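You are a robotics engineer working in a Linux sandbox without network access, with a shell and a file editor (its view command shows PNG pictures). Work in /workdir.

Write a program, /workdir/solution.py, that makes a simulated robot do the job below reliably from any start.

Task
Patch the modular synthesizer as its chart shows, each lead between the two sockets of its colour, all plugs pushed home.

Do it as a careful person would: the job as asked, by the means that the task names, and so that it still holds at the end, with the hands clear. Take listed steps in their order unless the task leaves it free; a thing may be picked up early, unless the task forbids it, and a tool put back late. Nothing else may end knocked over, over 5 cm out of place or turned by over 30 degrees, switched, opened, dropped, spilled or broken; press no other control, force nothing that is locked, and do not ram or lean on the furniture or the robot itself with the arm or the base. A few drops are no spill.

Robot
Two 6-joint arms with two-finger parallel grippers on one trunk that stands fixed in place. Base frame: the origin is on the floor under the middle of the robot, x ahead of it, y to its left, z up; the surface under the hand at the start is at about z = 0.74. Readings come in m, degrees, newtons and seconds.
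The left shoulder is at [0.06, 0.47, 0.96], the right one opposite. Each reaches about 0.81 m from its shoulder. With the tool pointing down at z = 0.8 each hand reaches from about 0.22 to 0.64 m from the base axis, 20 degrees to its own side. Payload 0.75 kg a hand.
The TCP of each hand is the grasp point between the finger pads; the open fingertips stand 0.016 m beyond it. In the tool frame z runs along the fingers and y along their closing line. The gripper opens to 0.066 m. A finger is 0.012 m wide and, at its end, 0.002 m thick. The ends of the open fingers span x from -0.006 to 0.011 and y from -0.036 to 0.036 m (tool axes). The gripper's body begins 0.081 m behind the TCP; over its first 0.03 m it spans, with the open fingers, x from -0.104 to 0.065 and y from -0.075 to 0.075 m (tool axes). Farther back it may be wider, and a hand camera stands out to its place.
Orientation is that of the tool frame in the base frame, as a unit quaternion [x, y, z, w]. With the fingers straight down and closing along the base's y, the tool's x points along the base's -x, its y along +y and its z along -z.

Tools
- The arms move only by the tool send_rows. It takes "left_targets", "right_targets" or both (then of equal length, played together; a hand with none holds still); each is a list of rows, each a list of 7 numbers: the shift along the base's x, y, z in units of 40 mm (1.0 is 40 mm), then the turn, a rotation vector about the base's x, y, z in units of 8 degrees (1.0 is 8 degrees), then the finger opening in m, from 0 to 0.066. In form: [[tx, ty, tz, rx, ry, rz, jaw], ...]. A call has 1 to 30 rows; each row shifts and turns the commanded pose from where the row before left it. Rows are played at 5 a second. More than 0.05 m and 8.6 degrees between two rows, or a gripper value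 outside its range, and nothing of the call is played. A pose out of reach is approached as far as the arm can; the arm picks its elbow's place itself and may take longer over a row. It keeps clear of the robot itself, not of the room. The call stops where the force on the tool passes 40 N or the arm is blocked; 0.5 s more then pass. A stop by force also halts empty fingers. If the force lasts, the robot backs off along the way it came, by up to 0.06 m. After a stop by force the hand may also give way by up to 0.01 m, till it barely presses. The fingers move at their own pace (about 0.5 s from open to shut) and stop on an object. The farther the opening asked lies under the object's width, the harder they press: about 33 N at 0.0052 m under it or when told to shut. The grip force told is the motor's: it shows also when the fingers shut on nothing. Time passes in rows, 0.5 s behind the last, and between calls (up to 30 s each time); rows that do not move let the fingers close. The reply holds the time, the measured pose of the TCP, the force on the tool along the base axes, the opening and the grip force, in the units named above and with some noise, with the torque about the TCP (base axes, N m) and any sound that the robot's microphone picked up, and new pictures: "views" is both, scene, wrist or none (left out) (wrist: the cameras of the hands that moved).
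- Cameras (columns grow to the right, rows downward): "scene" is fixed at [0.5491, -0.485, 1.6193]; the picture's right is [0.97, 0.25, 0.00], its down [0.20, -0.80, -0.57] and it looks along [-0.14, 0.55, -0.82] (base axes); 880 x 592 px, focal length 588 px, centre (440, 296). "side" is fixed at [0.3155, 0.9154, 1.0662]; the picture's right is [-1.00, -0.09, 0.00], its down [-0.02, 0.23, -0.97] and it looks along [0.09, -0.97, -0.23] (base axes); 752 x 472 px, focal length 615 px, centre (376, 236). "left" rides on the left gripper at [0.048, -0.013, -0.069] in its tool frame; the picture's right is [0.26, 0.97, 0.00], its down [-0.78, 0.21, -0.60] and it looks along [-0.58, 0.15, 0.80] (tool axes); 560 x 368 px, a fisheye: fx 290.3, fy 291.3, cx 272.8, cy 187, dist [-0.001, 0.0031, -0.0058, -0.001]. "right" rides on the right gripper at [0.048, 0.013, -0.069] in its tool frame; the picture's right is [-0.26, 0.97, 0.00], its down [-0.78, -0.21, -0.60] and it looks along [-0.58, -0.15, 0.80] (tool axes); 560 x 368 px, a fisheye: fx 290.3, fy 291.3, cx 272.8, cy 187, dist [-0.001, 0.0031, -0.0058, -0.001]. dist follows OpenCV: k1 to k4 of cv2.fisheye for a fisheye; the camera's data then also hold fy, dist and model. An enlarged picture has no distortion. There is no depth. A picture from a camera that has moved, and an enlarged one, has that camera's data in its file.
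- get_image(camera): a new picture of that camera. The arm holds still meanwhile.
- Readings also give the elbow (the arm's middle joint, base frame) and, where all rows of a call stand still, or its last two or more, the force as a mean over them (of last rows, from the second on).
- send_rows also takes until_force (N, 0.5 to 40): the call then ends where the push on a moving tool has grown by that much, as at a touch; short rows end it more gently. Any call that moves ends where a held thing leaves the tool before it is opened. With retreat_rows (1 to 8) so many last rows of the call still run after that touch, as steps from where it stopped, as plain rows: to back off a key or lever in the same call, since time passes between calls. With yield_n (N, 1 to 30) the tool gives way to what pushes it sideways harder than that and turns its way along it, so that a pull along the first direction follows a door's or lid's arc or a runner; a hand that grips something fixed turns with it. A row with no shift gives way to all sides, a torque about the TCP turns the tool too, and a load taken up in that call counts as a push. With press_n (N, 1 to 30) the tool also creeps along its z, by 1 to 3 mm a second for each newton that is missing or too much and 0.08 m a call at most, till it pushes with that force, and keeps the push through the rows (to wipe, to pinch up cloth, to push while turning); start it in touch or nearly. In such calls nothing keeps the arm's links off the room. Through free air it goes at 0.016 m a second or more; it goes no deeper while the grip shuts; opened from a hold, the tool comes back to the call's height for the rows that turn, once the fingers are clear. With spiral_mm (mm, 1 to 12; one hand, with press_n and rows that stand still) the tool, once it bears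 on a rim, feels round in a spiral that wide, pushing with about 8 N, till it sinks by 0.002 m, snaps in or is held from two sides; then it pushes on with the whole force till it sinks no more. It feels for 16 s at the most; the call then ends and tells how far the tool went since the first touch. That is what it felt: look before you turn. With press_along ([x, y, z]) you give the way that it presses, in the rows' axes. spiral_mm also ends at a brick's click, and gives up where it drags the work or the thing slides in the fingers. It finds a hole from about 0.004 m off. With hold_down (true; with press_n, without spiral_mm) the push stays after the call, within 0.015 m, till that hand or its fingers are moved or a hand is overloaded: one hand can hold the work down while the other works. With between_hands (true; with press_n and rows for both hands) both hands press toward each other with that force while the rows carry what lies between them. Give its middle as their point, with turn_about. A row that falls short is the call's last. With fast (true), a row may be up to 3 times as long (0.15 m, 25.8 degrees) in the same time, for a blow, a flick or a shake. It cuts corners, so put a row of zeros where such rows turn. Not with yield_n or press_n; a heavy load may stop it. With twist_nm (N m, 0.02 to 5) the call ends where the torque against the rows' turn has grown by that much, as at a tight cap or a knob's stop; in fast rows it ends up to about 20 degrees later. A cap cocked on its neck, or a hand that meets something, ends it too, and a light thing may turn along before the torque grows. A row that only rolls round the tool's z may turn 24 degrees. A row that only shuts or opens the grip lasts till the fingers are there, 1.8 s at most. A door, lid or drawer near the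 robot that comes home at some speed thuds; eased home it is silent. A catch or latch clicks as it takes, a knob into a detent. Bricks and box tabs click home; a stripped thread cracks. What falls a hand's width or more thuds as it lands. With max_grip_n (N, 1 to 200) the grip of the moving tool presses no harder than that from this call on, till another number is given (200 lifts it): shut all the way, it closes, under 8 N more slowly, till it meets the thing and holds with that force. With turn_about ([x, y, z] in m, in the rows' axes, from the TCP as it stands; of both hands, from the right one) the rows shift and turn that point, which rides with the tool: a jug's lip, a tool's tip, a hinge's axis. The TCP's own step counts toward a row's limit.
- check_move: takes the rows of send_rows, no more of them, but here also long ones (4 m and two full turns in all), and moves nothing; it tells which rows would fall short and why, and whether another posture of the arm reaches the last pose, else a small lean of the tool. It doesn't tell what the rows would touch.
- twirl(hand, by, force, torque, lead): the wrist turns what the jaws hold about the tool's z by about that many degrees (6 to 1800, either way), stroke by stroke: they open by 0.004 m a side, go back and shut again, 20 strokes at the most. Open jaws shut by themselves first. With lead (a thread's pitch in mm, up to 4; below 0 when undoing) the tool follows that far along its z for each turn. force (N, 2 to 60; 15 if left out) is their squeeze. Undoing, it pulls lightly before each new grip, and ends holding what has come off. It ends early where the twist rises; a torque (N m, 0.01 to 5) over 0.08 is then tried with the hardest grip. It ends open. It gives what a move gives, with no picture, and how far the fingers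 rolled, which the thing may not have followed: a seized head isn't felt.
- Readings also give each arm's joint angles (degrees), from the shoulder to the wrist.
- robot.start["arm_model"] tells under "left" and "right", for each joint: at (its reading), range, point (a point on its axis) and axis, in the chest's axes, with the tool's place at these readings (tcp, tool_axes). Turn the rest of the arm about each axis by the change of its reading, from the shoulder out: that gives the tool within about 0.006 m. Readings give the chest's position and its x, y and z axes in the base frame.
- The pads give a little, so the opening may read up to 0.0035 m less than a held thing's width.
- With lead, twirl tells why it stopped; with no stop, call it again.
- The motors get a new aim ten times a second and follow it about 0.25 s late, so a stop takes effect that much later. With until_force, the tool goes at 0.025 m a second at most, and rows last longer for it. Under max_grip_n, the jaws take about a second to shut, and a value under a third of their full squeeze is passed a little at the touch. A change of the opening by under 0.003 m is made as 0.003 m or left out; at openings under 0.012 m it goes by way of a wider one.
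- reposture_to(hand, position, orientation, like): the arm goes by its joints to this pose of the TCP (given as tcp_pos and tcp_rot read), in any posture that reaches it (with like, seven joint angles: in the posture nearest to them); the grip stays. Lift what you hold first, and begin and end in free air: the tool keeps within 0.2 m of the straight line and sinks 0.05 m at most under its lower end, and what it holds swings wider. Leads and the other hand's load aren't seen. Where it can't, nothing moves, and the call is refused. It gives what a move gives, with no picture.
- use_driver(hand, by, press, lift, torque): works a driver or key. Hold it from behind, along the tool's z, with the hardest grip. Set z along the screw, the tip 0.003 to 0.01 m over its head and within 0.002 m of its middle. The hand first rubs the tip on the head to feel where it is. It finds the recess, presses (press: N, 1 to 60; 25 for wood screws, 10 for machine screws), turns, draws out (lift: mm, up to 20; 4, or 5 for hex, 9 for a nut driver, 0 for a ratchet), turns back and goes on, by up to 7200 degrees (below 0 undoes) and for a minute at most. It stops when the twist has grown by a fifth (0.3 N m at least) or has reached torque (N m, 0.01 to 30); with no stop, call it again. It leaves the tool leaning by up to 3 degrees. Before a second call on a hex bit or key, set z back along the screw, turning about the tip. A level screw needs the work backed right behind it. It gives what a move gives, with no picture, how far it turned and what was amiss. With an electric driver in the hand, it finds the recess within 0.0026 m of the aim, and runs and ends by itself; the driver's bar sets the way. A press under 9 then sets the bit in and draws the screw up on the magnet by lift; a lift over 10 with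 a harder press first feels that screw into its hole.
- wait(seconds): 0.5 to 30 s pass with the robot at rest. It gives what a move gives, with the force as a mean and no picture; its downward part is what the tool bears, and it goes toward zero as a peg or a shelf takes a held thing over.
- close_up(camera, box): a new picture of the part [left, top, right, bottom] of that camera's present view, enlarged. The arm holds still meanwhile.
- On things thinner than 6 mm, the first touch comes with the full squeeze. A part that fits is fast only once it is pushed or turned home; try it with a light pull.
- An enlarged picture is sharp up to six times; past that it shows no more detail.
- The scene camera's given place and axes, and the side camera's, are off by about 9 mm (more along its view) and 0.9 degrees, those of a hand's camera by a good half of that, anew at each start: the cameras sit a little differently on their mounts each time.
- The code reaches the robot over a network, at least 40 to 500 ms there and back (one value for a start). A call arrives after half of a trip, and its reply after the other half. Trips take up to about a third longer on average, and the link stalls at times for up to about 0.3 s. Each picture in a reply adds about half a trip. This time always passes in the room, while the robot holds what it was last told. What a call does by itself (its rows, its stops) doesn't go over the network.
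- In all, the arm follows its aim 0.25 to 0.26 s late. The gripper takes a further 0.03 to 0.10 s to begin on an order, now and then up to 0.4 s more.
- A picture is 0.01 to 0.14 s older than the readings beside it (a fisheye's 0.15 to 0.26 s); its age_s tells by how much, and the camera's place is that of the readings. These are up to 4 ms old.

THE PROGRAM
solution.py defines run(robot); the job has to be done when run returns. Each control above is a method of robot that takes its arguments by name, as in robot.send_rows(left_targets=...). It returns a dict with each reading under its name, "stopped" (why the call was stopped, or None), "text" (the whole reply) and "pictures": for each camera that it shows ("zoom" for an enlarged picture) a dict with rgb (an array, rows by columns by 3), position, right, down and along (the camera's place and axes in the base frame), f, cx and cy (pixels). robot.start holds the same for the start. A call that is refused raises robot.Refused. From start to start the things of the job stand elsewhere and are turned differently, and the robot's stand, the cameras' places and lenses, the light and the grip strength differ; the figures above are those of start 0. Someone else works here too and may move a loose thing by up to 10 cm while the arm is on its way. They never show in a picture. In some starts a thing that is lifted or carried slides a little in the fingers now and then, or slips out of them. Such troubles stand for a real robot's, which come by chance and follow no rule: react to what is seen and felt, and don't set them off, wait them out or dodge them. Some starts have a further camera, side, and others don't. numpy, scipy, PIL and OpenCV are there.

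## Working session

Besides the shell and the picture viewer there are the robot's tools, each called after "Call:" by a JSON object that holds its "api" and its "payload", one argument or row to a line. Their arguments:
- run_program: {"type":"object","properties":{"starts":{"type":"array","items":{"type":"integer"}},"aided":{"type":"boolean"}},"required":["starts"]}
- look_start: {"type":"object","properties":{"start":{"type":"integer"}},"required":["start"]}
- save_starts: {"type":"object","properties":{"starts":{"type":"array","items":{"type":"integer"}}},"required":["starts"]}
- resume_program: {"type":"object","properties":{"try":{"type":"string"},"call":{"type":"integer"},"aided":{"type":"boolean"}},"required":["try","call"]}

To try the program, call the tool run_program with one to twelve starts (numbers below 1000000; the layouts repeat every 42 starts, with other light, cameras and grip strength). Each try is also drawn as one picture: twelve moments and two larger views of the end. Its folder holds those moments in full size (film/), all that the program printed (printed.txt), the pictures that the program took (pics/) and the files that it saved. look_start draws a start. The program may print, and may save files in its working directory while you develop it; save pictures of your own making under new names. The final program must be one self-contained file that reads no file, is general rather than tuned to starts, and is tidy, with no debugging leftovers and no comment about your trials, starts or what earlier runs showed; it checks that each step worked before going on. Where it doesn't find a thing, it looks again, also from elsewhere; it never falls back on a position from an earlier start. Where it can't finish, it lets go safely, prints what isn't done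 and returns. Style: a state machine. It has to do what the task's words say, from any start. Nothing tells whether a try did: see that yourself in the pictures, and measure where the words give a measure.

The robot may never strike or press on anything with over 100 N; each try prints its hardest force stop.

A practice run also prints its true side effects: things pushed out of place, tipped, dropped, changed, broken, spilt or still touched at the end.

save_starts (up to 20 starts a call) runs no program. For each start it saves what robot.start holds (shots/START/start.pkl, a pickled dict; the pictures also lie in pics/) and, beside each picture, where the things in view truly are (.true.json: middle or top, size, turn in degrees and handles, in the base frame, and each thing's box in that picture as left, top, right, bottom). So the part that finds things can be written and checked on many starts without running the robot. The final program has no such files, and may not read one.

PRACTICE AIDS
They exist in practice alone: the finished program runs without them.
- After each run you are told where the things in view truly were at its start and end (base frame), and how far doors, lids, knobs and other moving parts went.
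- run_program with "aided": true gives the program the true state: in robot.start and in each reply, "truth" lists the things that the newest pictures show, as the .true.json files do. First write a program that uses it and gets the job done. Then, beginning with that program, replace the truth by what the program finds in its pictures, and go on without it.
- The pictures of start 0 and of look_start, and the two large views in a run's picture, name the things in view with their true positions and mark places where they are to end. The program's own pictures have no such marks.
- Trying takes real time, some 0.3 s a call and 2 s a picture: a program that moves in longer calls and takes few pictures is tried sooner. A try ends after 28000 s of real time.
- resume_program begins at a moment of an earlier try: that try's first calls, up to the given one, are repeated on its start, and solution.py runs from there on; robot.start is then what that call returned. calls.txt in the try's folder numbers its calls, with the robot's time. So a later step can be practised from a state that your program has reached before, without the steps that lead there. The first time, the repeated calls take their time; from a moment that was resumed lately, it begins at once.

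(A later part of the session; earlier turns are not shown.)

```bash
cd /workdir && cat src/a_base.py src/b_arm.py src/c_motion.py
```

```text
import contextlib
import functools
import itertools
import math

import cv2
import numpy as np
from scipy import ndimage
from scipy.optimize import least_squares
from scipy.spatial.transform import Rotation

HANDS = ("left", "right")
SIDE = {"left": 1, "right": -1}
OTHER = {"left": "right", "right": "left"}
UP = np.array([0.0, 0.0, 1.0])
CHANCE = np.random.default_rng(1)


def vec(*values):
    return np.array(values, float)


def norm(v):
    return float(np.linalg.norm(v))


def length(v):
    return np.linalg.norm(v, axis=-1)


def over(x):
    return np.maximum(x, 0)


def ramp(x, low, high):
    return np.clip((x - low) / (high - low), 0, 1)


def unit(v):
    return v / np.maximum(np.linalg.norm(v, axis=-1, keepdims=True), 1e-12)


def turn(rotvec):
    return Rotation.from_rotvec(rotvec).as_matrix()


def rotvec_of(matrix):
    return Rotation.from_matrix(matrix).as_rotvec()


def rot_about(axis, angle):
    """Rotation matrices about one coordinate axis, for an angle or an array of angles."""
    i, j = (axis + 1) % 3, (axis + 2) % 3
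    matrix = np.zeros(np.shape(angle) + (3, 3))
    matrix[..., axis, axis] = 1
    matrix[..., i, i] = matrix[..., j, j] = np.cos(angle)
    matrix[..., j, i] = np.sin(angle)
    matrix[..., i, j] = -matrix[..., j, i]
    return matrix


rot_x, rot_y, rot_z = (functools.partial(rot_about, axis) for axis in range(3))


def turn_onto(a, b):
    """The smallest rotation that takes direction a to direction b."""
    axis = np.cross(a, b)
    return turn(unit(axis) * math.atan2(norm(axis), a @ b))


def degrees_between(a, b):
    return math.degrees(math.atan2(norm(np.cross(a, b)), a @ b))


def compass(heading):
    return vec(math.cos(math.radians(heading)), math.sin(math.radians(heading)), 0)


def heading_of(v):
    return math.degrees(math.atan2(v[1], v[0]))


def tool(heading, tilt=0.0):
    """Tool axes with the fingers tilted from straight down toward the heading, the camera behind."""
    return rot_z(np.radians(heading)) @ rot_y(math.pi - np.radians(tilt))


class Pose:
    """A rigid frame, or an array of them: origin p and axes R."""

    def __init__(self, p, R):
        self.p, self.R = np.array(p, float), np.array(R, float)

    def __matmul__(self, other):
        return Pose(self.p + (self.R @ other.p[..., None])[..., 0], self.R @ other.R)

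    def __getitem__(self, index):
        return Pose(self.p[index], self.R[index])

    @property
    def z(self):
        return self.R[..., 2]

    def inverse(self):
        back = np.swapaxes(self.R, -1, -2)
        return Pose(-(back @ self.p[..., None])[..., 0], back)

    def ahead(self, distance):
        """The same frame moved along its own z."""
        return Pose(self.p + np.asarray(distance)[..., None] * self.z, self.R)

    def world(self, points):
        return np.asarray(points) @ self.R.T + self.p

    def spread(self, points):
        """A list of points placed in each of an array of frames."""
        return points @ np.swapaxes(self.R, -1, -2) + self.p[..., None, :]

    def local(self, points):
        return (np.asarray(points) - self.p) @ self.R

    def shifted(self, by):
        return Pose(self.p + by, self.R)

    def toward(self, other, part):
        return Pose(self.p + part * (other.p - self.p), turn(part * rotvec_of(other.R @ self.R.T)) @ self.R)

    def gap(self, other):
        """Distance in m and angle in degrees to another pose."""
        return norm(other.p - self.p), math.degrees(norm(rotvec_of(other.R @ self.R.T)))


class Camera:
    """One picture with the geometry of the camera that took it."""

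    def __init__(self, picture):
        u, _, vt = np.linalg.svd(np.array([picture["right"], picture["down"], picture["along"]], float).T)
        self.pose = Pose(picture["position"], u @ vt)
        self.focal = vec(picture["f"], picture.get("fy", picture["f"]))
        self.centre = vec(picture["cx"], picture["cy"])
        self.dist = picture["dist"] if picture.get("model") == "fisheye" else None
        self.rgb = np.ascontiguousarray(picture["rgb"])

    def project(self, points):
        c = self.pose.local(points)
        if self.dist is None:
            scale = 1 / np.maximum(c[..., 2], 1e-4)
        else:
            radius = np.hypot(c[..., 0], c[..., 1]) + 1e-12
            angle = np.arctan2(radius, c[..., 2])
            scale = angle * np.polyval([*self.dist[::-1], 1], angle ** 2) / radius
        return c[..., :2] * scale[..., None] * self.focal + self.centre

    def rays(self, pixels):
        """View directions of the pixels of an undistorted picture."""
        xy = (np.asarray(pixels, float) - self.centre) / self.focal
        return unit(np.concatenate([xy, np.ones_like(xy[..., :1])], -1)) @ self.pose.R.T

    def sees(self, points, margin=2):
        uv = self.project(points)
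        return np.all((uv > margin) & (uv < vec(*self.rgb.shape[1::-1]) - 1 - margin), -1)

    def sample(self, image, points):
        return pixels_at(image, self.project(points))


def pixels_at(image, uv):
    """Interpolated values of an image at any array of pixel positions, zero outside it."""
    flat = np.clip(uv.reshape(-1, 2), -9, 9999).astype(np.float32)
    padded = np.pad(flat, ((0, -len(flat) % 1024), (0, 0))).reshape(-1, 1024, 2)
    values = cv2.remap(image, padded, None, cv2.INTER_LINEAR).reshape(-1, *image.shape[2:])
    return values[:len(flat)].reshape(*uv.shape[:-1], *image.shape[2:])


def plane_points(pose, half_x, half_y, step):
    xs = np.arange(-round(half_x / step), round(half_x / step) + 1) * step
    ys = np.arange(-round(half_y / step), round(half_y / step) + 1) * step
    return pose.p + xs[:, None, None] * pose.R[:, 0] + ys[None, :, None] * pose.R[:, 1]
class Arm:
    """Closed-form kinematics of one arm, for single postures or arrays of them."""

    UPPER, OFFSET, FORE, HAND = 0.3, 0.0595, 0.3, 0.2
    REAL_JOINTS = [0, 1, 3, 4, 5, 6]

    def __init__(self, start, name):
        model = start["arm_model"][name]
        self.shoulder = np.array(model["point"][1]) + start["chest position"]
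        self.low, self.high = np.radians(model["range"])[self.REAL_JOINTS].T
        self.low[2], self.low[4] = math.radians(25), math.radians(8)  # elbow and wrist stay bent to one side
        self.sign = -SIDE[name]

    def links(self, q):
        """The elbow, the wrist and the tool's pose at these joint angles."""
        q = np.moveaxis(q, -1, 0)
        upper = rot_z(self.sign * q[0]) @ rot_y(q[1])
        fore = upper @ rot_y(q[2])
        axes = fore @ rot_z(self.sign * q[3]) @ rot_y(q[4]) @ rot_z(self.sign * q[5])
        elbow = self.shoulder + upper @ vec(self.OFFSET, 0, self.UPPER)
        wrist = elbow + self.FORE * fore[..., 2]
        return elbow, wrist, Pose(wrist, axes).ahead(self.HAND)

    def forward(self, q):
        return self.links(q)[2]

    def posture(self, pose):
        """The joint angles for a pose. Out of reach, the elbow's angle goes on falling below its limit."""
        reach = pose.ahead(-self.HAND).p - self.shoulder
        upper, distance = math.hypot(self.UPPER, self.OFFSET), length(reach)
        swing = np.arctan2(reach[..., 1], reach[..., 0])
        crank = math.atan2(self.OFFSET, self.UPPER)
        bend = np.arccos(np.clip((distance ** 2 - upper ** 2 - self.FORE ** 2) / (2 * upper * self.FORE), -1, 1))
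        lift = (np.arctan2(length(reach[..., :2]), reach[..., 2]) - crank
                - np.arctan2(self.FORE * np.sin(bend), upper + self.FORE * np.cos(bend)))
        W = np.swapaxes(rot_z(swing) @ rot_y(lift + bend + crank), -1, -2) @ pose.R
        return np.stack([self.sign * swing, lift, bend + crank - 10 * over(distance - upper - self.FORE),
                         self.sign * np.arctan2(W[..., 1, 2], W[..., 0, 2]), np.arccos(np.clip(W[..., 2, 2], -1, 1)),
                         self.sign * np.arctan2(W[..., 2, 1], -W[..., 2, 0])], -1)

    def torques(self, q, point, force):
        """The joints' torques that put a force on a point that rides with the tool."""
        moved = self.forward(q + 1e-6 * np.eye(6)).spread(self.forward(q).local(point)[None])[:, 0]
        return (moved - point) @ force / 1e-6

    def strain(self, q, margin=14):
        """By how many degrees the joints come nearer to their limits than the margin."""
        return over(margin - np.degrees(np.minimum(q - self.low, self.high - q))).sum(-1)
OPEN = 0.066


class Setback(Exception):
    """A step did not work; the state machine looks again and recovers."""


class Hand:
    """One arm with its readings, the slack in its joints and the plug that it holds."""

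    DEAD_BAND = np.radians([0.17, 0.76, 0.42, 0.18, 0.2, 0.2])
    BREAKAWAY = np.radians([0.09, 0.13, 0.14, 0.22, 0.25, 0.25])
    STIFFNESS = vec(65, 255, 385, 80, 130, 35)

    def __init__(self, start, name):
        self.name, self.arm = name, Arm(start, name)
        self.offsets, self.slack, self.lens_shift = np.zeros(6), np.zeros(6), np.zeros(3)
        self.gains = np.ones(3, np.float32)
        self.jaw = OPEN
        self.hold, self.held = None, None
        self.read(start)
        self.fisheye = Camera(start["pictures"][name])
        self.mount = self.pose.inverse() @ self.fisheye.pose

    def read(self, reply):
        self.width = reply[self.name + "_width"]
        self.force = np.array(reply[self.name + "_contact_force"])
        self.locate(Pose(reply[self.name + "_tcp_pos"], Rotation.from_quat(reply[self.name + "_tcp_rot"]).as_matrix()))

    def locate(self, told):
        """Take the tool's pose as the motors tell it, and correct it by the joints' offsets."""
        self.q = self.arm.posture(told) + self.offsets
        self.pose = self.arm.forward(self.q)

    @property
    def eye(self):
        return self.pose @ self.mount.shifted(self.lens_shift)

    @property
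    def plug(self):
        return self.pose @ self.held

    def rows(self, path):
        """Rows that lead along the joint path; they cross each joint's dead band where it reverses."""
        slacks, slack = [self.slack], np.zeros(6)
        for change in np.diff([self.q, *path], axis=0):
            slack = np.clip(slack + change / self.BREAKAWAY, -1, 1)
            slacks.append(slack)
        return self.steps(np.array([self.q, *path]) + np.array(slacks) * self.DEAD_BAND), slack

    def steps(self, aims):
        """Rows that take the motors' aim from each of these postures to the next."""
        poses = self.arm.forward(aims - self.offsets)
        turns = rotvec_of(poses.R[1:] @ np.swapaxes(poses.R[:-1], 1, 2))
        return np.c_[np.diff(poses.p, axis=0) / 0.04, np.degrees(turns) / 8, np.full(len(turns), self.jaw)]

    def still(self, count):
        return [[0] * 6 + [self.jaw]] * count

    def note_slack(self, before, goal, slack):
        """Work out where in its dead band each joint has come to rest."""
        moved = self.q - before
        left_over = slack + (goal - self.q) / self.DEAD_BAND
        if np.abs(moved).max() > math.radians(8):
            self.slack = slack
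        else:
            trust = np.where(np.abs(moved) > self.BREAKAWAY, 0.55, 0.2)
            self.slack = left_over + trust * (np.clip(moved / self.BREAKAWAY, -1, 1) - left_over)


def eased(count):
    """Parts of a way for so many rows, with a gentle start and end."""
    t = np.arange(1, count + 1) / count
    return t if count < 4 else t - 0.8 * np.sin(math.tau * t) / math.tau


def straight(hand, goals):
    """The joint route on which the tool goes straight to each of the goals in turn."""
    poses = [hand.pose]
    for goal in goals:
        distance, angle = poses[-1].gap(goal)
        poses += [poses[-1].toward(goal, part) for part in np.linspace(0, 1, 2 + int(max(distance / 0.015, angle / 4)))[1:]]
    route = np.array([hand.arm.posture(pose) for pose in poses])
    strain = hand.arm.strain(route, margin=3)
    if strain.max() > strain[0] + 0.5 or np.abs(np.diff(route, axis=0)).max() > 0.8:
        raise Setback(f"the {hand.name} hand cannot reach its aim")
    return route


class Rig:
    """Both arms and their cameras."""

    def __init__(self, robot):
        self.robot = robot
        self.hands = [Hand(robot.start, name) for name in HANDS]
        self.scene = Camera(robot.start["pictures"]["scene"])
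        self.snaps = 0

    def take(self, reply):
        """Take in the readings of a reply."""
        self.snaps += "snap" in str(reply.get("heard"))
        for hand in self.hands:
            hand.read(reply)
        for hand in self.hands:
            if hand.hold and hand.width < 0.0025:
                hand.hold = None
                raise Setback(f"the plug slipped out of the {hand.name} hand")

    def send(self, rows):
        """Play rows for one or both hands."""
        reply = self.robot.send_rows(**{hand.name + "_targets": targets for hand, targets in rows.items()})
        if reply["stopped"]:
            for hand in rows:
                hand.slack = np.zeros(6)
        self.take(reply)
        if reply["stopped"]:
            raise Setback(reply["stopped"])

    def wait(self, seconds):
        self.take(self.robot.wait(seconds=seconds))

    def play(self, paths):
        """Go along joint paths of equal length, and let the arms come to rest."""
        plans = {hand: (hand.q, *hand.rows(path)) for hand, path in paths.items()}
        longest = np.max([np.maximum(length(rows[:, :3]) / 1.24, length(rows[:, 3:6]) / 1.07)
                          for _, rows, _ in plans.values()], axis=0)
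        pieces = np.ceil(longest + 1e-9).astype(int)
        targets = {}
        for hand, (_, rows, _) in plans.items():
            rows[:, :6] /= pieces[:, None]
            targets[hand] = np.repeat(rows, pieces, axis=0).tolist() + hand.still(2)
        for first in range(0, pieces.sum() + 2, 30):
            self.send({hand: rows[first:first + 30] for hand, rows in targets.items()})
        for hand, (before, _, slack) in plans.items():
            hand.note_slack(before, paths[hand][-1], slack)

    def follow(self, routes, speed=1.0):
        """Go along joint routes together, at an eased pace."""
        marks = {}
        for hand, route in routes.items():
            poses = hand.arm.forward(route)
            gaps = np.array([poses[i].gap(poses[i + 1]) for i in range(len(route) - 1)]) / (0.024, 4.4)
            swings = np.degrees(np.abs(np.diff(route, axis=0)).max(1)) / 7
            marks[hand] = np.r_[0, np.cumsum(np.maximum(gaps.max(1), swings) + 1e-6)] / speed
        total = math.ceil(max(mark[-1] for mark in marks.values()))
        legs = math.ceil(total / 26)
        for leg in range(legs):
            parts = (leg + eased(math.ceil(total / legs))) / legs
            self.play({hand: np.array([np.interp(parts * marks[hand][-1], marks[hand], joint) for joint in route.T]).T
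                       for hand, route in routes.items()})

    def go(self, hand, *goals, speed=1.0):
        """Move one tool straight to each pose in turn."""
        self.follow({hand: straight(hand, goals)}, speed)

    def grip(self, hand, opening, rows=1):
        hand.jaw = opening
        self.send({hand: hand.still(rows)})

    def push_down(self, hand, pose, force):
        """Push the held plug straight down from a pose: each joint aims beyond it by what that force bends it."""
        torques = hand.arm.torques(hand.q, hand.plug.p, -force * UP)
        aim = hand.arm.posture(pose) + torques / hand.STIFFNESS + 0.8 * np.clip(2 * torques, -1, 1) * hand.DEAD_BAND
        self.send({hand: hand.steps(np.linspace(hand.q + hand.slack * hand.DEAD_BAND, aim, 5)).tolist() + hand.still(2)})
        hand.slack = (aim - hand.q) / hand.DEAD_BAND

    def overview(self, point, radius):
        """An enlarged picture from the scene camera of what lies within a radius of a point."""
        size = vec(*self.scene.rgb.shape[1::-1])
        middle, half = np.clip(self.scene.project(point), 0, size), self.scene.focal[0] * radius / norm(point - self.scene.pose.p)
        return self.close_up("scene", [*np.maximum(middle - half, 0), *np.minimum(middle + half, size)])

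    def close_up(self, camera, box):
        return Camera(self.robot.close_up(camera=camera, box=[int(edge) for edge in box])["pictures"]["zoom"])

    def picture(self, hand, box):
        """An enlarged picture of a part of the hand's view, with the camera at its corrected place."""
        camera = self.close_up(hand.name, box)
        hand.locate(camera.pose @ hand.mount.inverse())
        camera.pose = hand.eye
        return camera

    def look(self, hand, point, radius):
        """An enlarged picture of what lies within a radius of a point."""
        hand.fisheye.pose = hand.eye
        height, width = hand.fisheye.rgb.shape[:2]
        half = np.clip(hand.fisheye.focal[0] * math.atan2(radius, norm(point - hand.eye.p)), 45, 200)
        u, v = np.clip(hand.fisheye.project(point), 10, (width - 10, height - 10))
        return self.picture(hand, [max(u - half, 0), max(v - half, 0), min(u + half, width), min(v + half, height)])
```

```bash
cd /workdir && cat src/e_sight.py src/f_plug.py
```

```text
# Finger shape in the tool frame; widths and thickness grow with the distance from the tip.
FINGER_X, FINGER_TIP = 0.003, 0.016
FINGER_HALF, FINGER_FLARE = 0.005, 0.218
FINGER_THICK, FINGER_WEDGE, FINGER_SPLAY = 0.0013, 0.413, 0.042


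def behind_fingers(hand, eye, points, margin=0.0008):
    """Which of the points the hand's own fingers hide from the eye."""
    start, ends = hand.pose.local(eye), hand.pose.local(points)
    half, inner = FINGER_HALF + FINGER_FLARE * FINGER_TIP + margin, hand.width / 2
    hidden = np.zeros(ends.shape[:-1], bool)
    for side in (1, -1):
        normals = np.array([(0, -side, 0), (0, side, FINGER_WEDGE), (1, 0, FINGER_FLARE), (-1, 0, FINGER_FLARE), (0, 0, 1)])
        limits = vec(margin - inner, inner + FINGER_THICK + FINGER_WEDGE * FINGER_TIP + margin,
                     half + FINGER_X, half - FINGER_X, FINGER_TIP + margin)
        rates = (ends - start) @ normals.T + 1e-12
        crossings = (limits - normals @ start) / rates
        enter = np.where(rates < 0, crossings, 0).max(-1)
        hidden |= enter < np.minimum(np.where(rates > 0, crossings, 1).min(-1), 0.985)
    return hidden


class Edges:
    """The edges in a picture, and the means to lay a model's outline on them."""

    def __init__(self, camera):
        self.camera = camera
        image = cv2.GaussianBlur(np.sqrt(camera.rgb.astype(np.float32) + 6), (0, 0), 0.9)
        slope = (cv2.Sobel(image, -1, 1, 0) + 1j * cv2.Sobel(image, -1, 0, 1)) / 8
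        square = (slope ** 2).mean(2)
        self.squares = cv2.GaussianBlur(np.dstack([square.real, square.imag]).astype(np.float32), (0, 0), 0.7)
        self.grain = max(0.02, 1.5 * float(np.median(np.sqrt(length(self.squares)))))

    def pull(self, axes, points, tangents, shown, pivot, stiffness, so_far, reach):
        """One step that lays outlines on their likeliest edges within `reach` pixels, and each point's support.

        The step is a shift and a turn about the pivot, in the given axes; the outlines may be many.
        """
        uv = self.camera.project(points)
        along = self.camera.project(points + 1e-4 * tangents) - uv
        normal = unit(along[..., ::-1] * (1, -1))
        steps = np.arange(-reach - 1, reach + 2)
        squares = pixels_at(self.squares, uv[..., None, :] + normal[..., None, :] * steps[:, None])
        doubled = np.stack([normal[..., 0] ** 2 - normal[..., 1] ** 2, 2 * normal[..., 0] * normal[..., 1]], -1)
        strength = np.sqrt(over(3 * (squares * doubled[..., None, :]).sum(-1) - 2 * length(squares)))
        before, middle, after = strength[..., :-2], strength[..., 1:-1], strength[..., 2:]
        places = steps[1:-1] + np.clip(0.5 * (before - after) / np.minimum(before - 2 * middle + after, -1e-6), -0.5, 0.5)
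        weights = ((middle > before) & (middle >= after) & np.asarray(shown)[..., None]) * over(1 - self.grain / (middle + 1e-9)) ** 2
        axes = axes.T[:, None, None]
        motions = np.concatenate([np.broadcast_to(axes, (3, *points.shape)), np.cross(axes, points - pivot[..., None, :])])
        effects = np.moveaxis(((self.camera.project(points + 1e-5 * motions) - uv) * normal).sum(-1), 0, -1) / 1e-5
        step = np.zeros_like(so_far)
        for spread in np.maximum(np.geomspace(reach / 2, reach / 5, 3), 0.8):
            odds = weights * np.exp(-0.5 * ((places - effects @ step[..., None]) / spread) ** 2)
            total = odds.sum(-1) + 1e-9
            tug = np.swapaxes(effects * (total / (total + 0.15))[..., None], -1, -2) / (4 * spread ** 2)
            aims = (odds * places).sum(-1) / total
            step = np.linalg.solve(tug @ effects + stiffness, tug @ aims[..., None] - stiffness @ so_far[..., None])[..., 0]
        return step, odds.max(-1)


def nudged(pose, step, pivot):
    """A pose shifted, and turned about a pivot, by a step in its own axes."""
    centre = Pose(pivot, pose.R)
    return centre @ Pose(step[..., :3], turn(step[..., 3:])) @ centre.inverse() @ pose


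def finger_outline(opening):
    """Points on the outline of both fingertips as the hand's camera sees them, with outward directions."""
    def corner(side, edge, back, outer):
        thickness = FINGER_THICK + FINGER_WEDGE * back if outer else FINGER_SPLAY * back
        return vec(FINGER_X + edge * (FINGER_HALF + FINGER_FLARE * back),
                   side * (opening / 2 + thickness), FINGER_TIP - back)

    points, normals = [], []
    for side in (1, -1):
        for a, b, normal, count in (((1, 0, 0), (-1, 0, 0), (0, -side, 0), 6), ((-1, 0, 0), (-1, 0.025, 0), (0, -side, 0), 12),
                                    ((1, 0, 1), (1, 0.025, 1), (0.7, 0, 0.7), 14), ((1, 0, 0), (1, 0, 1), (0.7, 0, 0.7), 2)):
            parts = (np.arange(count)[:, None] + 0.5) / count
            points.extend(corner(side, *a) * (1 - parts) + corner(side, *b) * parts)
            normals += [normal] * count
    return np.array(points), np.array(normals, float)


def camera_offset(views):
    """How far a hand's camera truly sits from its given place (tool frame), and how well that fits.

    Each view is a picture of the dark fingertips against the table, with the tool's pose and opening.
    """
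    images = [np.log(cv2.GaussianBlur(camera.rgb.max(2).astype(np.float32), (0, 0), 0.8) + 15) for camera, _, _ in views]
    shift = np.zeros(3)
    for span, count, across in ((0.018, 25, 0.0012), (0.002, 9, 0.0005), (0.0008, 9, 0.0003), (0.0003, 7, 0.0002)):
        shifts = shift + np.array(list(itertools.product(np.linspace(-span, span, count), repeat=3)))
        merits = 0
        for image, (camera, pose, opening) in zip(images, views):
            points, normals = finger_outline(opening)
            outside, inside = (camera.sample(image, pose.world(points + k * across * normals - shifts[:, None]))
                               for k in (1, -1))
            merits = merits + np.clip(outside - inside, -0.8, 0.8).mean(1) / len(views)
        shift = shifts[merits.argmax()]
    return shift, merits.max()
# A plug's frame has its origin at the front of the barrel and its z toward the tip of the pin.
PIN_LENGTH, PIN_RADIUS, TIP_RADIUS = 0.030, 0.00315, 0.00175
BARREL_LENGTH, BARREL_RADIUS = 0.030, 0.007
CONE_LENGTH, CONE_RADII, CORD_RADIUS = 0.010, (0.0045, 0.003), 0.0022
PLUG_BACK = BARREL_LENGTH + CONE_LENGTH
MAP_STEP, STENCIL_HALF = 0.001, 46
SEEN, GLIMPSED = 0.45, 0.3  # the merits from which a fitted plug is believed anywhere, and where it is known to be

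TABLE_RGB = vec(118, 140, 112)
PALETTE = {"red": (190, 50, 40), "orange": (225, 120, 35), "yellow": (216, 190, 60), "pink": (230, 140, 165),
           "purple": (119, 70, 146), "blue": (52, 93, 160), "white": (234, 224, 203)}


def chroma(rgb):
    """Colour as a complex number: its angle is the hue, its size the saturation."""
    r, g, b = np.moveaxis(np.asarray(rgb, np.float32), -1, 0)
    return ((r - g) + 1j * ((r + g) / 2 - b)) / (r + g + b + 12)


def likeness(rgb, colour):
    """From 0 to 1, how much each white-balanced pixel looks like the plastic of that colour."""
    seen, wanted, light = chroma(rgb), chroma(PALETTE[colour]), rgb.max(-1)
    if colour == "white":
        return (ramp(np.abs(seen - wanted), 0.065, 0.03) * ramp(light, 40, 110)).astype(np.float32)
    ratio = seen / wanted
    hue = ramp(np.abs(np.angle(ratio, deg=True)), *((19, 9) if colour in ("red", "orange", "yellow") else (36, 20)))
    saturation = ramp(np.abs(ratio), 0.3, 0.6) * ramp(np.abs(ratio), 2.5, 1.9)
    return (hue * saturation * ramp(light, 18, 45)).astype(np.float32)


def plug_pose(origin, axis, across=(0.6, 0.8, 0.01)):
    """A plug's frame with its y as near to `across` as the axis allows."""
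    x = unit(np.cross(across, axis))
    return Pose(origin, np.c_[x, np.cross(unit(axis), x), unit(axis)])


def outline_table():
    """Where a plug can show edges: rows of place along it, radius, taper, and angle round it or side of a flank."""
    taper = (CONE_RADII[0] - CONE_RADII[1]) / CONE_LENGTH
    flanks = [(s, PIN_RADIUS, 0) for s in np.linspace(0.002, PIN_LENGTH - 0.003, 10)]
    flanks += [(-s, BARREL_RADIUS, 0) for s in np.linspace(0.001, BARREL_LENGTH - 0.002, 13)]
    flanks += [(-BARREL_LENGTH - s, CONE_RADII[0] - taper * s, taper) for s in np.linspace(0.002, CONE_LENGTH - 0.001, 4)]
    rims = [(s, radius, 0, math.tau * (k + 0.5) / count) for s, radius, count in
            ((PIN_LENGTH, TIP_RADIUS, 8), (0, BARREL_RADIUS, 22), (0.0004 - BARREL_LENGTH, BARREL_RADIUS - 0.0003, 22)) for k in range(count)]
    table = np.array([(*flank, side) for flank in flanks for side in (1, -1)] + rims)
    return *table.T, np.arange(len(table)) < 2 * len(flanks)


OUTLINE = outline_table()


def plug_outline(plugs, eye):
    """Points on the edges of plugs as seen from the eye, the edges' directions, and which points the plug does not hide."""
    s, radius, taper, angle, flank = OUTLINE
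    height = ((eye - plugs.p) * plugs.z).sum(-1, keepdims=True)
    facing = eye - plugs.p - height * plugs.z
    distance = length(facing)[..., None]
    axes = np.stack([facing / distance, np.cross(plugs.z, facing / distance), plugs.z], -2)
    angle = np.where(flank, angle * np.arccos(np.clip((radius + taper * (height - s)) / distance, -0.9, 0.9)), angle)
    cos, sin = np.cos(angle), np.sin(angle)
    x, y = radius * cos, radius * sin
    tangents = np.stack([np.where(flank, taper * cos, -sin), np.where(flank, taper * sin, cos), flank + 0 * x], -1)
    nearest = (x * (x - distance) + y * y) / ((x - distance) ** 2 + y * y)
    shown = np.ones(x.shape, bool)
    for ends, girth in (((0, PIN_LENGTH - 0.002), PIN_RADIUS), ((0.001 - BARREL_LENGTH, 0), BARREL_RADIUS),
                        ((-PLUG_BACK - 0.01, -BARREL_LENGTH), CONE_RADII[1]), ((0, PIN_LENGTH), TIP_RADIUS)):
        enter, leave = np.sort([np.clip((end - s) / (height - s + 1e-9), 0, 1) for end in ends], axis=0)
        t = np.clip(nearest, enter, leave)
        shown &= (leave - enter < 1e-4) | (np.hypot(x + t * (distance - x), y - t * y) > girth - 0.00005)
    return plugs.p[..., None, :] + np.stack([x, y, s + 0 * x], -1) @ axes, tangents @ axes, shown


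def plug_stencil(plug, eye, plane):
    """How a plug shows on a map of that plane: its colour (sum 1) against its surroundings (sum -1), and its edges' directions."""
    def cells(points):
        start, ends = plane.local(eye), plane.local(points)
        return (start + (ends - start) * start[2] / (start[2] - ends[..., 2:]))[..., :2] / MAP_STEP + STENCIL_HALF

    def shape(*rims):
        corners = cells(plug.world([radius * compass(angle) + s * UP for s, radius in rims for angle in range(0, 360, 30)]))
        hull = cv2.convexHull(np.round(8 * corners[:, ::-1]).astype(np.int32))
        return cv2.fillConvexPoly(np.zeros((2 * STENCIL_HALF + 1,) * 2, np.float32), hull, 1, shift=3)

    barrel = shape((0, BARREL_RADIUS - 0.001), (-BARREL_LENGTH, BARREL_RADIUS - 0.001))
    cord = shape((-BARREL_LENGTH, CONE_RADII[0]), (-PLUG_BACK - 0.006, CORD_RADIUS))
    rest = 1 - cv2.dilate(np.maximum(barrel, cord), np.ones((3, 3)))
    around = shape((0.004, BARREL_RADIUS + 0.004), (-PLUG_BACK, BARREL_RADIUS + 0.003)) * rest
    pin = shape((0, PIN_RADIUS - 0.001), (PIN_LENGTH, PIN_RADIUS - 0.001)) * rest
    colour = sum(weight * mask / (mask.sum() + 1) for weight, mask in ((0.8, barrel), (0.2, cord), (-0.65, around), (-0.35, pin)))
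    points, tangents, shown = plug_outline(plug, eye)
    places, along = cells(points[shown]), cells(points[shown] + 1e-4 * tangents[shown]) - cells(points[shown])
    edges = np.zeros(colour.shape, np.complex64)
    np.add.at(edges, tuple(np.clip(np.round(places).astype(int), 0, 2 * STENCIL_HALF).T), -(unit(along) @ (1, 1j)) ** 2 / 65)
    return np.dstack([colour, edges.real, edges.imag]).astype(np.float32)


class Sight:
    """A picture from a hand's camera, prepared for finding plugs of one colour."""

    def __init__(self, camera, hand, colour, other=None, floor=0.0):
        self.camera, self.hand, self.other, self.floor, self.eye = camera, hand, other, floor, camera.pose.p
        self.colour, self.rgb = colour, cv2.GaussianBlur(camera.rgb.astype(np.float32) * hand.gains, (0, 0), 0.8)
        self.like = likeness(self.rgb, colour)
        self.edges = Edges(camera)

    def visible(self, points):
        shown = self.camera.sees(points) & (points[..., 2] > self.floor) & ~behind_fingers(self.hand, self.eye, points)
        return shown & ~behind_fingers(self.other, self.eye, points, 0.002) if self.other else shown

    def evidence(self, points):
        """Above zero where the colour shows, below where it does not, zero where the view is blocked."""
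        return ((self.camera.sample(self.like, points) - 0.4) * self.visible(points)).astype(np.float32)

    def clutter(self, points):
        """From 0 to 1, how much leads of other colours show at the points."""
        rgb = self.camera.sample(self.rgb, points)
        return np.max([likeness(rgb, colour) for colour in PALETTE if colour != self.colour], axis=0)

    def map_of(self, plane, reach):
        """The points of a plane within reach of its origin, and the colour and edge directions there and a stencil beyond."""
        points = plane_points(plane, *[reach + STENCIL_HALF * MAP_STEP] * 2, MAP_STEP)
        uv, shown = self.camera.project(points), self.visible(points)
        blur = 0.5 * MAP_STEP * self.camera.focal[0] / norm(plane.p - self.eye)
        image = pixels_at(cv2.GaussianBlur(np.sqrt(self.rgb + 6), (0, 0), blur), uv)
        squares = (((cv2.Sobel(image, -1, 0, 1) + 1j * cv2.Sobel(image, -1, 1, 0)) / 8) ** 2).mean(2)
        edges = squares / (np.abs(squares) + 0.03) * cv2.erode(shown.astype(np.uint8), np.ones((3, 3)))
        layers = np.dstack([(pixels_at(self.like, uv) - 0.4) * shown, edges.real, edges.imag]).astype(np.float32)
        return points[STENCIL_HALF:-STENCIL_HALF, STENCIL_HALF:-STENCIL_HALF], layers

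    def search(self, guess, reach, depth, swing):
        """Rough poses of plugs near a guess, best first: `reach` across the view, `depth` along it, `swing` in degrees."""
        middle = guess.ahead(-BARREL_LENGTH / 2).p
        plane, found = plug_pose(middle, middle - self.eye, guess.z), []
        angles = np.linspace(-swing, swing, 1 + 2 * math.ceil(swing / 5))
        plugs = [Pose(middle, turn(math.radians(angle) * plane.z) @ guess.R).ahead(BARREL_LENGTH / 2) for angle in angles]
        stencils = [plug_stencil(plug, self.eye, plane) for plug in plugs]
        span = math.log(1 + depth / norm(middle - self.eye))
        for scale in np.linspace(-span, span, 1 + 2 * math.ceil(span / 0.11)):
            layer = Pose(self.eye + math.exp(scale) * (middle - self.eye), plane.R)
            points, layers = self.map_of(layer, reach)
            stray = 0.1 * np.sum((points - layer.p) ** 2, -1) / reach ** 2 + 0.04 * (scale / span) ** 2
            for angle, plug, stencil in zip(angles, plugs, stencils):
                merit = cv2.matchTemplate(layers, stencil, cv2.TM_CCORR) - stray - 0.04 * (angle / swing) ** 2
                spot = points[np.unravel_index(merit.argmax(), merit.shape)]
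                found.append((merit.max(), Pose(spot, turn_onto(plane.z, unit(spot - self.eye)) @ plug.R).ahead(BARREL_LENGTH / 2)))
        poses = []
        for _, plug in sorted(found, key=lambda entry: -entry[0]):
            if len(poses) < 10 and sum(norm(np.cross(plug.p - other.p, unit(other.p - self.eye))) < 0.008 for other in poses) < 4:
                poses.append(plug)
        return poses

    def settle(self, guess, sigma, starts=()):
        """The plug whose outline lies best on the picture's edges, and its merit from about 0 to 1.

        `sigma` tells how far it may be from the guess: along the plug's x, y, z, and in degrees about its x and y.
        """
        sigma, middle = np.r_[sigma[:3], np.radians(sigma[3:]), 1e-3], guess.ahead(-BARREL_LENGTH / 2)
        seeds = [np.r_[middle.local(start.ahead(-BARREL_LENGTH / 2).p), rotvec_of(turn_onto(UP, start.z @ guess.R))]
                 for start in starts or [guess]]
        scatter = np.minimum(sigma, vec(0.002, 0.002, 0.002, 0.2, 0.2, 0) if starts else sigma)
        steps = np.vstack([seeds, np.resize(seeds, (40, 6)) + CHANCE.normal(size=(40, 6)) * scatter])
        pixels_per_metre = self.camera.focal[0] / norm(middle.p - self.eye)
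        for reach, keep in ((0.0025, 60), (0.0015, 16), (0.001, 8), (0.0006, 5), (0.0005, 1)):
            plugs = nudged(guess, steps, middle.p)
            points, tangents, shown = plug_outline(plugs, self.eye)
            shown &= self.visible(points)
            step, support = self.edges.pull(guess.R, points, tangents, shown, plugs.ahead(-BARREL_LENGTH / 2).p,
                                            np.diag(sigma ** -2), steps, max(3, round(reach * pixels_per_metre)))
            merits = (support - 0.2 * shown).sum(1) / 60 + 0.5 * self.colouring(plugs)
            steps = steps + step
            order = np.argsort(0.01 * ((steps / sigma) ** 2).sum(1) - merits)[:keep]
            steps, merit = steps[order], float(merits[order[0]])
        return nudged(guess, steps[0], middle.p), merit

    def colouring(self, plugs):
        """How well the colour fills the barrels of plugs, and stops beside them and at their pins; from about 0 to 1."""
        across = unit(np.cross(plugs.z, plugs.p - self.eye))
        inside = [(s, side) for s in np.linspace(-0.027, -0.003, 5) for side in (-0.0045, 0, 0.0045)]
        beside = [(s, side) for s in (-0.024, -0.015, -0.006) for side in (-0.0095, 0.0095)]
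        pin = [(s, side) for s in (0.008, 0.015, 0.022) for side in (-0.0015, 0.0015)]
        return sum(weight * self.evidence(plugs.p[..., None, :] + np.array(spots) @ np.stack([plugs.z, across], -2)).mean(-1)
                   for weight, spots in ((1, inside), (-0.6, beside), (-0.4, pin)))

    def find(self, guess, reach, depth=0.02, swing=20):
        """The likeliest plug near a guess, and its merit."""
        spread = max(reach, depth) / 2
        plug, merit = self.settle(guess, vec(spread, spread, spread, swing / 2, swing / 2), self.search(guess, reach, depth, swing))
        return plug, merit * (self.colouring(plug) > 0.05)

    def lying(self, height):
        """All plugs that lie at about this height with their merits, best first."""
        plane, found = Pose(self.eye + self.camera.pose.z * (height - self.eye[2]) / self.camera.pose.z[2], np.eye(3)), []
        points, layers = self.map_of(plane, 0.24)
        points, layers = points[::2, ::2], cv2.pyrDown(layers)
        plugs = [plug_pose(plane.p, compass(angle), compass(angle + 90)).ahead(BARREL_LENGTH / 2) for angle in range(0, 360, 8)]
        merits = np.array([cv2.matchTemplate(layers, 4 * cv2.pyrDown(plug_stencil(plug, plane.p + UP, plane)), cv2.TM_CCORR)
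                           for plug in plugs])
        best = merits.max(0)
        tops = np.argwhere((best > 0.45) & (best == cv2.dilate(best, np.ones((9, 9)))))
        for i, j in sorted(tops, key=lambda top: -best[tuple(top)])[:6]:
            rough = plugs[merits[:, i, j].argmax()].shifted(points[i, j] - plane.p)
            plug, merit = self.settle(rough, vec(0.004, 0.004, 0.004, 10, 4), [rough])
            if merit > SEEN and all(norm(plug.p - other.p) > 0.012 for other, _ in found):
                found.append((plug, merit))
        return sorted(found, key=lambda entry: -entry[1])


def white_balance(rgb):
    """Gains that give the green table top, which fills much of the picture, its known colour."""
    pixels = rgb[::4, ::4].reshape(-1, 3).astype(np.float32)
    table = pixels[(np.abs(chroma(pixels) - chroma(TABLE_RGB)) < 0.06) & (pixels[:, 1] > 70)]
    return (TABLE_RGB / np.median(table, axis=0) if len(table) > 500 else np.ones(3)).astype(np.float32)
```

```bash
cd /workdir && cat src/g_panel.py src/h_room.py
```

```text
# The panel's frame has its origin on the middle socket, x toward the knobs and z up.
TABLE_Z, PANEL_Z = 0.74, 0.816
COLUMN_PITCH, ROW_PITCH, RING_RADIUS, HOLE_RADIUS = 0.055, 0.05284, 0.008, 0.0037
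SOCKETS = {(column, row): vec((1 - row) * ROW_PITCH, (2 - column) * COLUMN_PITCH, 0)
           for column in range(5) for row in range(3)}


def gray_of(camera):
    return cv2.cvtColor(camera.rgb, cv2.COLOR_RGB2GRAY)


def ring_response(gray, step):
    """How much each spot of a top view looks like the middle of a bright socket ring on the dark panel."""
    n = int(0.0115 / step)
    rows, columns = np.mgrid[-n:n + 1, -n:n + 1] * step
    radius, angle = np.hypot(rows, columns), np.arctan2(rows, columns)
    light, contrasts = np.log(gray.astype(np.float32) + 12), []
    for k in range(6):
        sector = np.cos(angle - k * math.pi / 3) > 0.8
        ring, around = (((radius > low) & (radius < high) & sector).astype(np.float32)
                        for low, high in ((0.0045, 0.0076), (0.0086, 0.0114)))
        contrasts.append(cv2.filter2D(light, -1, ring / ring.sum() - around / around.sum()))
    return np.clip(np.mean(contrasts, 0) - np.std(contrasts, 0), 0, 1)


def summit(values):
    """The position, finer than a cell, and the height of a map's top; no height where it lies on the border."""
    i, j = np.unravel_index(values.argmax(), values.shape)
    if not (0 < i < values.shape[0] - 1 and 0 < j < values.shape[1] - 1):
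        return vec(i, j), 0.0
    fine = [0.5 * (a - c) / min(a - 2 * b + c, -1e-9) for a, b, c in (values[i - 1:i + 2, j], values[i, j - 1:j + 2])]
    return vec(i, j) + fine, float(values[i, j])


def solve_pose(camera, pose, points, pixels, sway=0.03, lean=0.1):
    """The pose near a guess that puts its points on the pixels, and each point's miss in pixels."""
    def moved(x):
        return Pose(pose.p + x[:3], turn(x[3:]) @ pose.R)

    def misses(x):
        return np.r_[(camera.project(moved(x).world(points)) - pixels).ravel(), x[:3] / sway, x[3:] / lean]

    best = least_squares(misses, np.zeros(6), loss="soft_l1", x_scale=[1e-3] * 3 + [1e-2] * 3)
    return moved(best.x), np.linalg.norm(best.fun[:-6].reshape(-1, 2), axis=1)


def find_rings(camera):
    """The panel's pose from a picture of all its sockets, and how many rings bear it out."""
    gray, step = gray_of(camera), 0.001
    points = plane_points(Pose((0.43, 0, PANEL_Z), np.eye(3)), 0.25, 0.4, step)
    votes = cv2.dilate(ring_response(camera.sample(gray, points), step), np.ones((9, 9)))
    votes, points = np.pad(np.minimum(votes, 0.45)[::3, ::3], 60), points[::3, ::3]
    grid, (height, width), best = np.array(list(SOCKETS.values())), points.shape[:2], -1
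    for yaw, scale in itertools.product(np.radians(np.arange(-44, 45, 2)), np.linspace(0.92, 1.08, 5)):
        cells = 60 + np.round(grid @ rot_z(yaw).T * scale / (3 * step)).astype(int)
        tally = sum(votes[i:i + height, j:j + width] for i, j, _ in cells)
        if tally.max() > best:
            best, middle = tally.max(), points[np.unravel_index(tally.argmax(), tally.shape)]
            pose = Pose(camera.pose.p + (middle - camera.pose.p) / scale, rot_z(yaw))
    return fit_rings(camera, pose, grid, (0.012, 0.005, 0.003))


def fit_rings(camera, pose, sockets, reaches, least=6, lean=0.1):
    """The panel's pose near a guess, from the rings of these sockets, and how many of them bear it out."""
    gray = gray_of(camera)
    for reach in reaches:
        found, pixels = [], []
        for socket in sockets:
            patch = plane_points(Pose(pose.world(socket), pose.R), reach + 0.012, reach + 0.012, 0.0005)
            place, strength = summit(ring_response(camera.sample(gray, patch), 0.0005)[24:-24, 24:-24])
            if strength > 0.12:
                found.append(socket)
                pixels.append(camera.project(pose.world(socket + np.r_[place * 0.0005 - reach, 0])))
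        if len(found) < least:
            return pose, 0
        pose, misses = solve_pose(camera, pose, np.array(found), np.array(pixels), lean=lean)
    return pose, int((misses < 2).sum())


def behind_plug(plug, eye, points):
    """Which of the points a plug hides from the eye."""
    centres = plug.ahead(np.linspace(PIN_LENGTH, -PLUG_BACK, 18)).p - eye
    radii = np.where(np.arange(18) < 7, PIN_RADIUS + 0.001, BARREL_RADIUS + 0.0015)
    return (length(np.cross(unit(points - eye)[:, None], centres)) < radii).any(1)


def trace_rings(sight, panel, sockets, plugs, pivot):
    """The panel's pose from the edges of the rings in a near view, and how many rings' worth of edge bear it out."""
    spokes = np.array([compass(angle) for angle in range(0, 360, 18)])
    rims = np.concatenate([SOCKETS[socket] + radius * spokes for socket in sockets for radius in (RING_RADIUS, HOLE_RADIUS)])
    shown = sight.visible(panel.world(rims))
    for plug in plugs:
        shown &= ~behind_plug(plug, sight.eye, panel.world(rims))
    if shown.sum() < 20:
        return panel, 0.0
    rims, tangents = rims[shown], np.resize(np.cross(UP, spokes), rims.shape)[shown] @ panel.R.T
    sigma, pixels_per_metre = vec(0.005, 0.005, 0.004, 0.012, 0.012, 0.02), sight.camera.focal[0] / norm(pivot - sight.eye)
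    steps = np.array([(x, y, 0, 0, 0, 0) for x, y in itertools.product(np.linspace(-0.009, 0.009, 7), repeat=2)])
    for reach, keep in ((0.002, 6), (0.001, 2), (0.0006, 1)):
        points = nudged(panel, steps, pivot).spread(rims)
        step, support = sight.edges.pull(panel.R, points, tangents, True, pivot, np.diag(sigma ** -2), steps,
                                         max(3, round(reach * pixels_per_metre)))
        order = np.argsort(-support.sum(1))[:keep]
        steps, rings = (steps + step)[order], support[order[0]].sum() / 40
    return nudged(panel, steps[0], pivot), rings


def solve_offsets(views, hands):
    """Find the joints' offsets that make all views of the level panel agree; returns the panel's pose.

    A view holds a hand, its joint readings and the panel's pose in its tool frame.
    """
    spread = np.tile((0.01, 0.015, 0.015, 0.04, 0.04, 0.04), len(hands))

    def panel_at(x):
        return Pose((x[0], x[1], PANEL_Z), rot_z(x[2]))

    def misses(x):
        panel, offsets, found = panel_at(x), x[3:].reshape(-1, 6), [x[3:] / spread]
        for hand, q, seen in views:
            there = hand.arm.forward(q + offsets[hands.index(hand)]) @ seen
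            found += [(there.p - panel.p) / 0.0015, rotvec_of(there.R @ panel.R.T) / 0.005]
        return np.concatenate(found)

    best = least_squares(misses, np.r_[0.43, np.zeros(2 + len(spread))], loss="soft_l1", f_scale=2).x
    for hand, offsets in zip(hands, best[3:].reshape(-1, 6)):
        hand.q, hand.offsets = hand.q + offsets - hand.offsets, offsets
        hand.pose = hand.arm.forward(hand.q)
    return panel_at(best)
CORD_LENGTH, CORD_BEND = 0.25, 0.027
ARCH_HALF, ARCH_HEIGHT = 0.02, 0.135
FINGER_SPHERES, CAMERA_SPHERE = 12, 22


def hand_spheres(name, opening):
    """The gripper as spheres (x, y, z, radius) in the tool frame, the fingers first."""
    spheres = []
    for back, side in itertools.product((0.004, 0.012, 0.022, 0.036, 0.054, 0.075), (1, -1)):
        radius = 0.0045 + 0.22 * back
        spheres.append((FINGER_X, side * (opening / 2 + 0.2 * back), FINGER_TIP - back, radius))
    spheres += [(0, y, -0.1, 0.026) for y in np.linspace(-0.054, 0.054, 5)]
    spheres += [(0, 0, z, 0.038) for z in (-0.135, -0.17, -0.2)]
    spheres += [(-0.087, 0, -0.117, 0.03), (-0.05, 0, -0.125, 0.022), (0.05, -0.013 * SIDE[name], -0.074, 0.019)]
    return np.array(spheres)


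def body(hand, q, opening=None):
    """Gripper, forearm and held plug at these joint angles, as sphere centres in the base frame and radii."""
    elbow, wrist, pose = hand.arm.links(q)
    spheres = hand_spheres(hand.name, hand.width if opening is None else opening)
    centres = spheres[:, :3] @ np.swapaxes(pose.R, -1, -2) + pose.p[..., None, :]
    forearm = elbow[..., None, :] + np.linspace(0, 0.8, 5)[:, None] * (wrist - elbow)[..., None, :]
    return np.concatenate([centres, forearm], -2), np.r_[spheres[:, 3], np.full(5, 0.042)]


def without_fingers(spheres):
    return spheres[0][..., FINGER_SPHERES:, :], spheres[1][FINGER_SPHERES:]


def beads(start, end, count, radius):
    """A row of spheres between two points."""
    return start[..., None, :] + np.linspace(0, 1, count)[:, None] * (end - start)[..., None, :], np.full(count, radius)


def hanging_spot(plug):
    """About where the front of the other plug's barrel hangs when only this one is held."""
    half_bend = np.arccos(np.clip(plug.z[..., 2:], -1, 1)) / 2
    drop = CORD_LENGTH + PLUG_BACK - 2 * CORD_BEND * (1 - np.cos(half_bend))
    return plug.ahead(-PLUG_BACK).p - 2 * CORD_BEND * np.sin(half_bend) * unit(plug.z * (1, 1, 0)) - drop * UP


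def cord_end(plug):
    """The point behind a plug from which its cord can go any way."""
    return plug.ahead(-PLUG_BACK - CORD_BEND).p


def cord_slack(one, another):
    return CORD_LENGTH - 2 * CORD_BEND - length(cord_end(one) - cord_end(another))


def gap_between(a, b):
    """The least distance between two sets of spheres."""
    squares = (a[0] ** 2).sum(-1)[..., :, None] + (b[0] ** 2).sum(-1)[..., None, :] - 2 * a[0] @ np.swapaxes(b[0], -1, -2)
    return (np.sqrt(over(squares)) - a[1][:, None] - b[1]).min((-1, -2))


def lack(gap, wanted):
    """Millimetres by which a gap falls short."""
    return 1000 * over(wanted - gap)


def fence_gaps(panel, spheres, pairs, half_width, height):
    """Each sphere's distance to the nearest of upright walls that stand on the panel between pairs of sockets."""
    points = panel.local(spheres[0])
    starts, ends = (np.array([SOCKETS[pair[k]][:2] for pair in pairs]) for k in (0, 1))
    flat, chords = points[..., :2], ends - starts
    ahead, spans = flat @ chords.T - (starts * chords).sum(1), (chords ** 2).sum(1) + 1e-12
    along = np.clip(ahead / spans, 0, 1)
    squares = ((starts ** 2).sum(1) - 2 * flat @ starts.T + along * (along * spans - 2 * ahead)).min(-1) + (flat ** 2).sum(-1)
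    return box_gaps(np.stack([np.sqrt(over(squares)) - half_width, points[..., 2] - height], -1)) - spheres[1]


def box_gaps(beyond):
    """Signed distance to a box from how far a point lies beyond its faces along each axis."""
    return length(over(beyond)) - over(-beyond.max(-1))


class Room:
    """What the hands keep clear of: the furniture, the synthesizer, its chart, and the leads that are patched."""

    def __init__(self):
        self.panel = None
        self.chart = None
        self.seated = {}

    def blocks(self):
        """Boxes as (frame, low corner, high corner)."""
        base = Pose(np.zeros(3), np.eye(3))
        blocks = [(base, (-1, -2, 0), (2, 2, TABLE_Z)), (base, (-1, -2, 0), (0.175, 2, 0.835))]
        blocks += [(base, (-0.1, y - 0.06, 0), (0.13, y + 0.06, 1.0)) for y in (0.47, -0.47)]
        if self.panel:
            blocks += [(self.panel, (-0.085, -0.152, -0.1), (0.147, 0.152, 0.003)),
                       (self.panel, (0.08, -0.13, 0), (0.112, 0.13, 0.03))]
        return blocks + ([self.chart] if self.chart else [])

    def arches(self):
        """The pairs of sockets over which a cord stands."""
        return [(a, b) for a, b in itertools.combinations(sorted(self.seated), 2) if self.seated[a] == self.seated[b]]

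    def gap(self, spheres):
        """The least distance from a set of spheres to the hard things in the room."""
        gaps = []
        for frame, low, high in self.blocks():
            inside = frame.local(spheres[0])
            gaps.append(box_gaps(np.maximum(low - inside, inside - high)) - spheres[1])
        if self.seated:
            gaps.append(fence_gaps(self.panel, spheres, list(zip(self.seated, self.seated)), BARREL_RADIUS, PLUG_BACK))
        return np.min(gaps, axis=(0, -1))

    def faults(self, spheres, margin):
        """Millimetres of missing clearance; cords give way, so those to cords count less."""
        faults, arches = lack(self.gap(spheres), margin), self.arches()
        if arches:
            faults = faults + 0.3 * lack(fence_gaps(self.panel, spheres, arches, ARCH_HALF, ARCH_HEIGHT).min(-1), margin)
        return faults


def minimise(cost, low, high, count=600, rounds=6, start=None):
    """Search a box of parameters; cost(rows) gives each row's faults and its dislike. Returns the best row and its faults."""
    low, high = np.array(low, float), np.array(high, float)
    rows = CHANCE.uniform(low, high, (2 * count, len(low)))
    if start is not None:
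        rows[0] = start
    for step in range(rounds + 1):
        faults, dislike = cost(rows)
        order = np.argsort(faults + dislike)[:count // 20]
        if step == rounds:
            return rows[order[0]], float(faults[order[0]]), float(dislike[order[0]])
        parents = np.repeat(rows[order], 19, axis=0)
        rows = np.vstack([rows[order], parents + CHANCE.normal(size=parents.shape) * (high - low) * 0.1 * 0.6 ** step])
        rows = np.clip(rows, low, high)


class Planner:
    """Finds routes that keep the arms off the room and each other, and the lead slack and free."""

    def __init__(self, hands, room):
        self.hands, self.room = hands, room
        self.anchor = None

    def faults(self, postures, moving, margin=0.025, plugs_clear=None):
        """Millimetres of missing clearance for arrays of postures of both hands."""
        bodies = {hand: body(hand, q) for hand, q in postures.items()}
        faults = lack(gap_between(*bodies.values()), margin + 0.005)
        for hand in moving:
            faults = faults + self.room.faults(bodies[hand], margin)
        plugs = {hand: hand.arm.forward(q) @ hand.held for hand, q in postures.items() if hand.hold}
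        for hand, plug in plugs.items():
            shape = beads(plug.ahead(PIN_LENGTH).p, plug.ahead(-PLUG_BACK).p, 3, 0.007)
            other = next(bodies[other] for other in bodies if other is not hand)
            faults = faults + lack(gap_between(shape, other), 0.015)
            if hand in (plugs_clear or moving):
                faults = faults + self.room.faults(shape, 0.012)
        ends = list(plugs.values()) + ([self.anchor] if self.anchor else [])
        if len(ends) == 2:
            slack = cord_slack(*ends)
            faults = faults + lack(slack, 0.012) + (0.2 * lack(-slack, -0.06) if len(plugs) == 2 else 0)
            cord = beads(*np.broadcast_arrays(*map(cord_end, ends)), 8, 0.002)
        elif plugs:
            cord = beads(cord_end(ends[0]), hanging_spot(ends[0]) - PIN_LENGTH * UP, 10, 0.01)
            faults = faults + 0.5 * self.room.faults(cord, 0.01)
        else:
            return faults
        for hand, spheres in bodies.items():
            faults = faults + 0.5 * lack(gap_between(cord, without_fingers(spheres) if hand.hold else spheres), 0 if hand.hold else 0.02)
        return faults

    def routes(self, goals):
        """Joint routes for the hands that have goals: curves bent away from whatever is in the way."""
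        t = np.linspace(0, 1, 21)[:, None]
        bends = np.c_[t * (1 - t) ** 2, t ** 2 * (1 - t)] * 6.75

        def curves(rows):
            pulls = rows.reshape(len(rows), len(goals), 2, 6)
            return {hand: hand.q + t * (goal - hand.q) + bends @ pulls[:, k] for k, (hand, goal) in enumerate(goals.items())}

        def cost(rows):
            moving = curves(rows)
            faults = self.faults({hand: moving.get(hand, hand.q) for hand in self.hands}, goals)
            faults = faults + sum(hand.arm.strain(q, margin=8) for hand, q in moving.items())
            excused = np.maximum(faults[:, :1] * (1 - t.T) ** 3, faults[:, -1:] * t.T ** 3)
            return over(faults - excused).max(1) + over(faults - excused).mean(1), 4 * length(rows)

        best = np.zeros(12 * len(goals))
        faults = cost(best[None])[0][0]
        for span in (0.25, 0.5):
            if faults > 3:
                limit = np.tile(vec(1, 1, 1, 1.5, 1.5, 1.5) * span, 2 * len(goals))
                best, faults, _ = minimise(cost, -limit, limit, count=120, rounds=7, start=best)
        return {hand: curve[0] for hand, curve in curves(best[None]).items()}, faults
```

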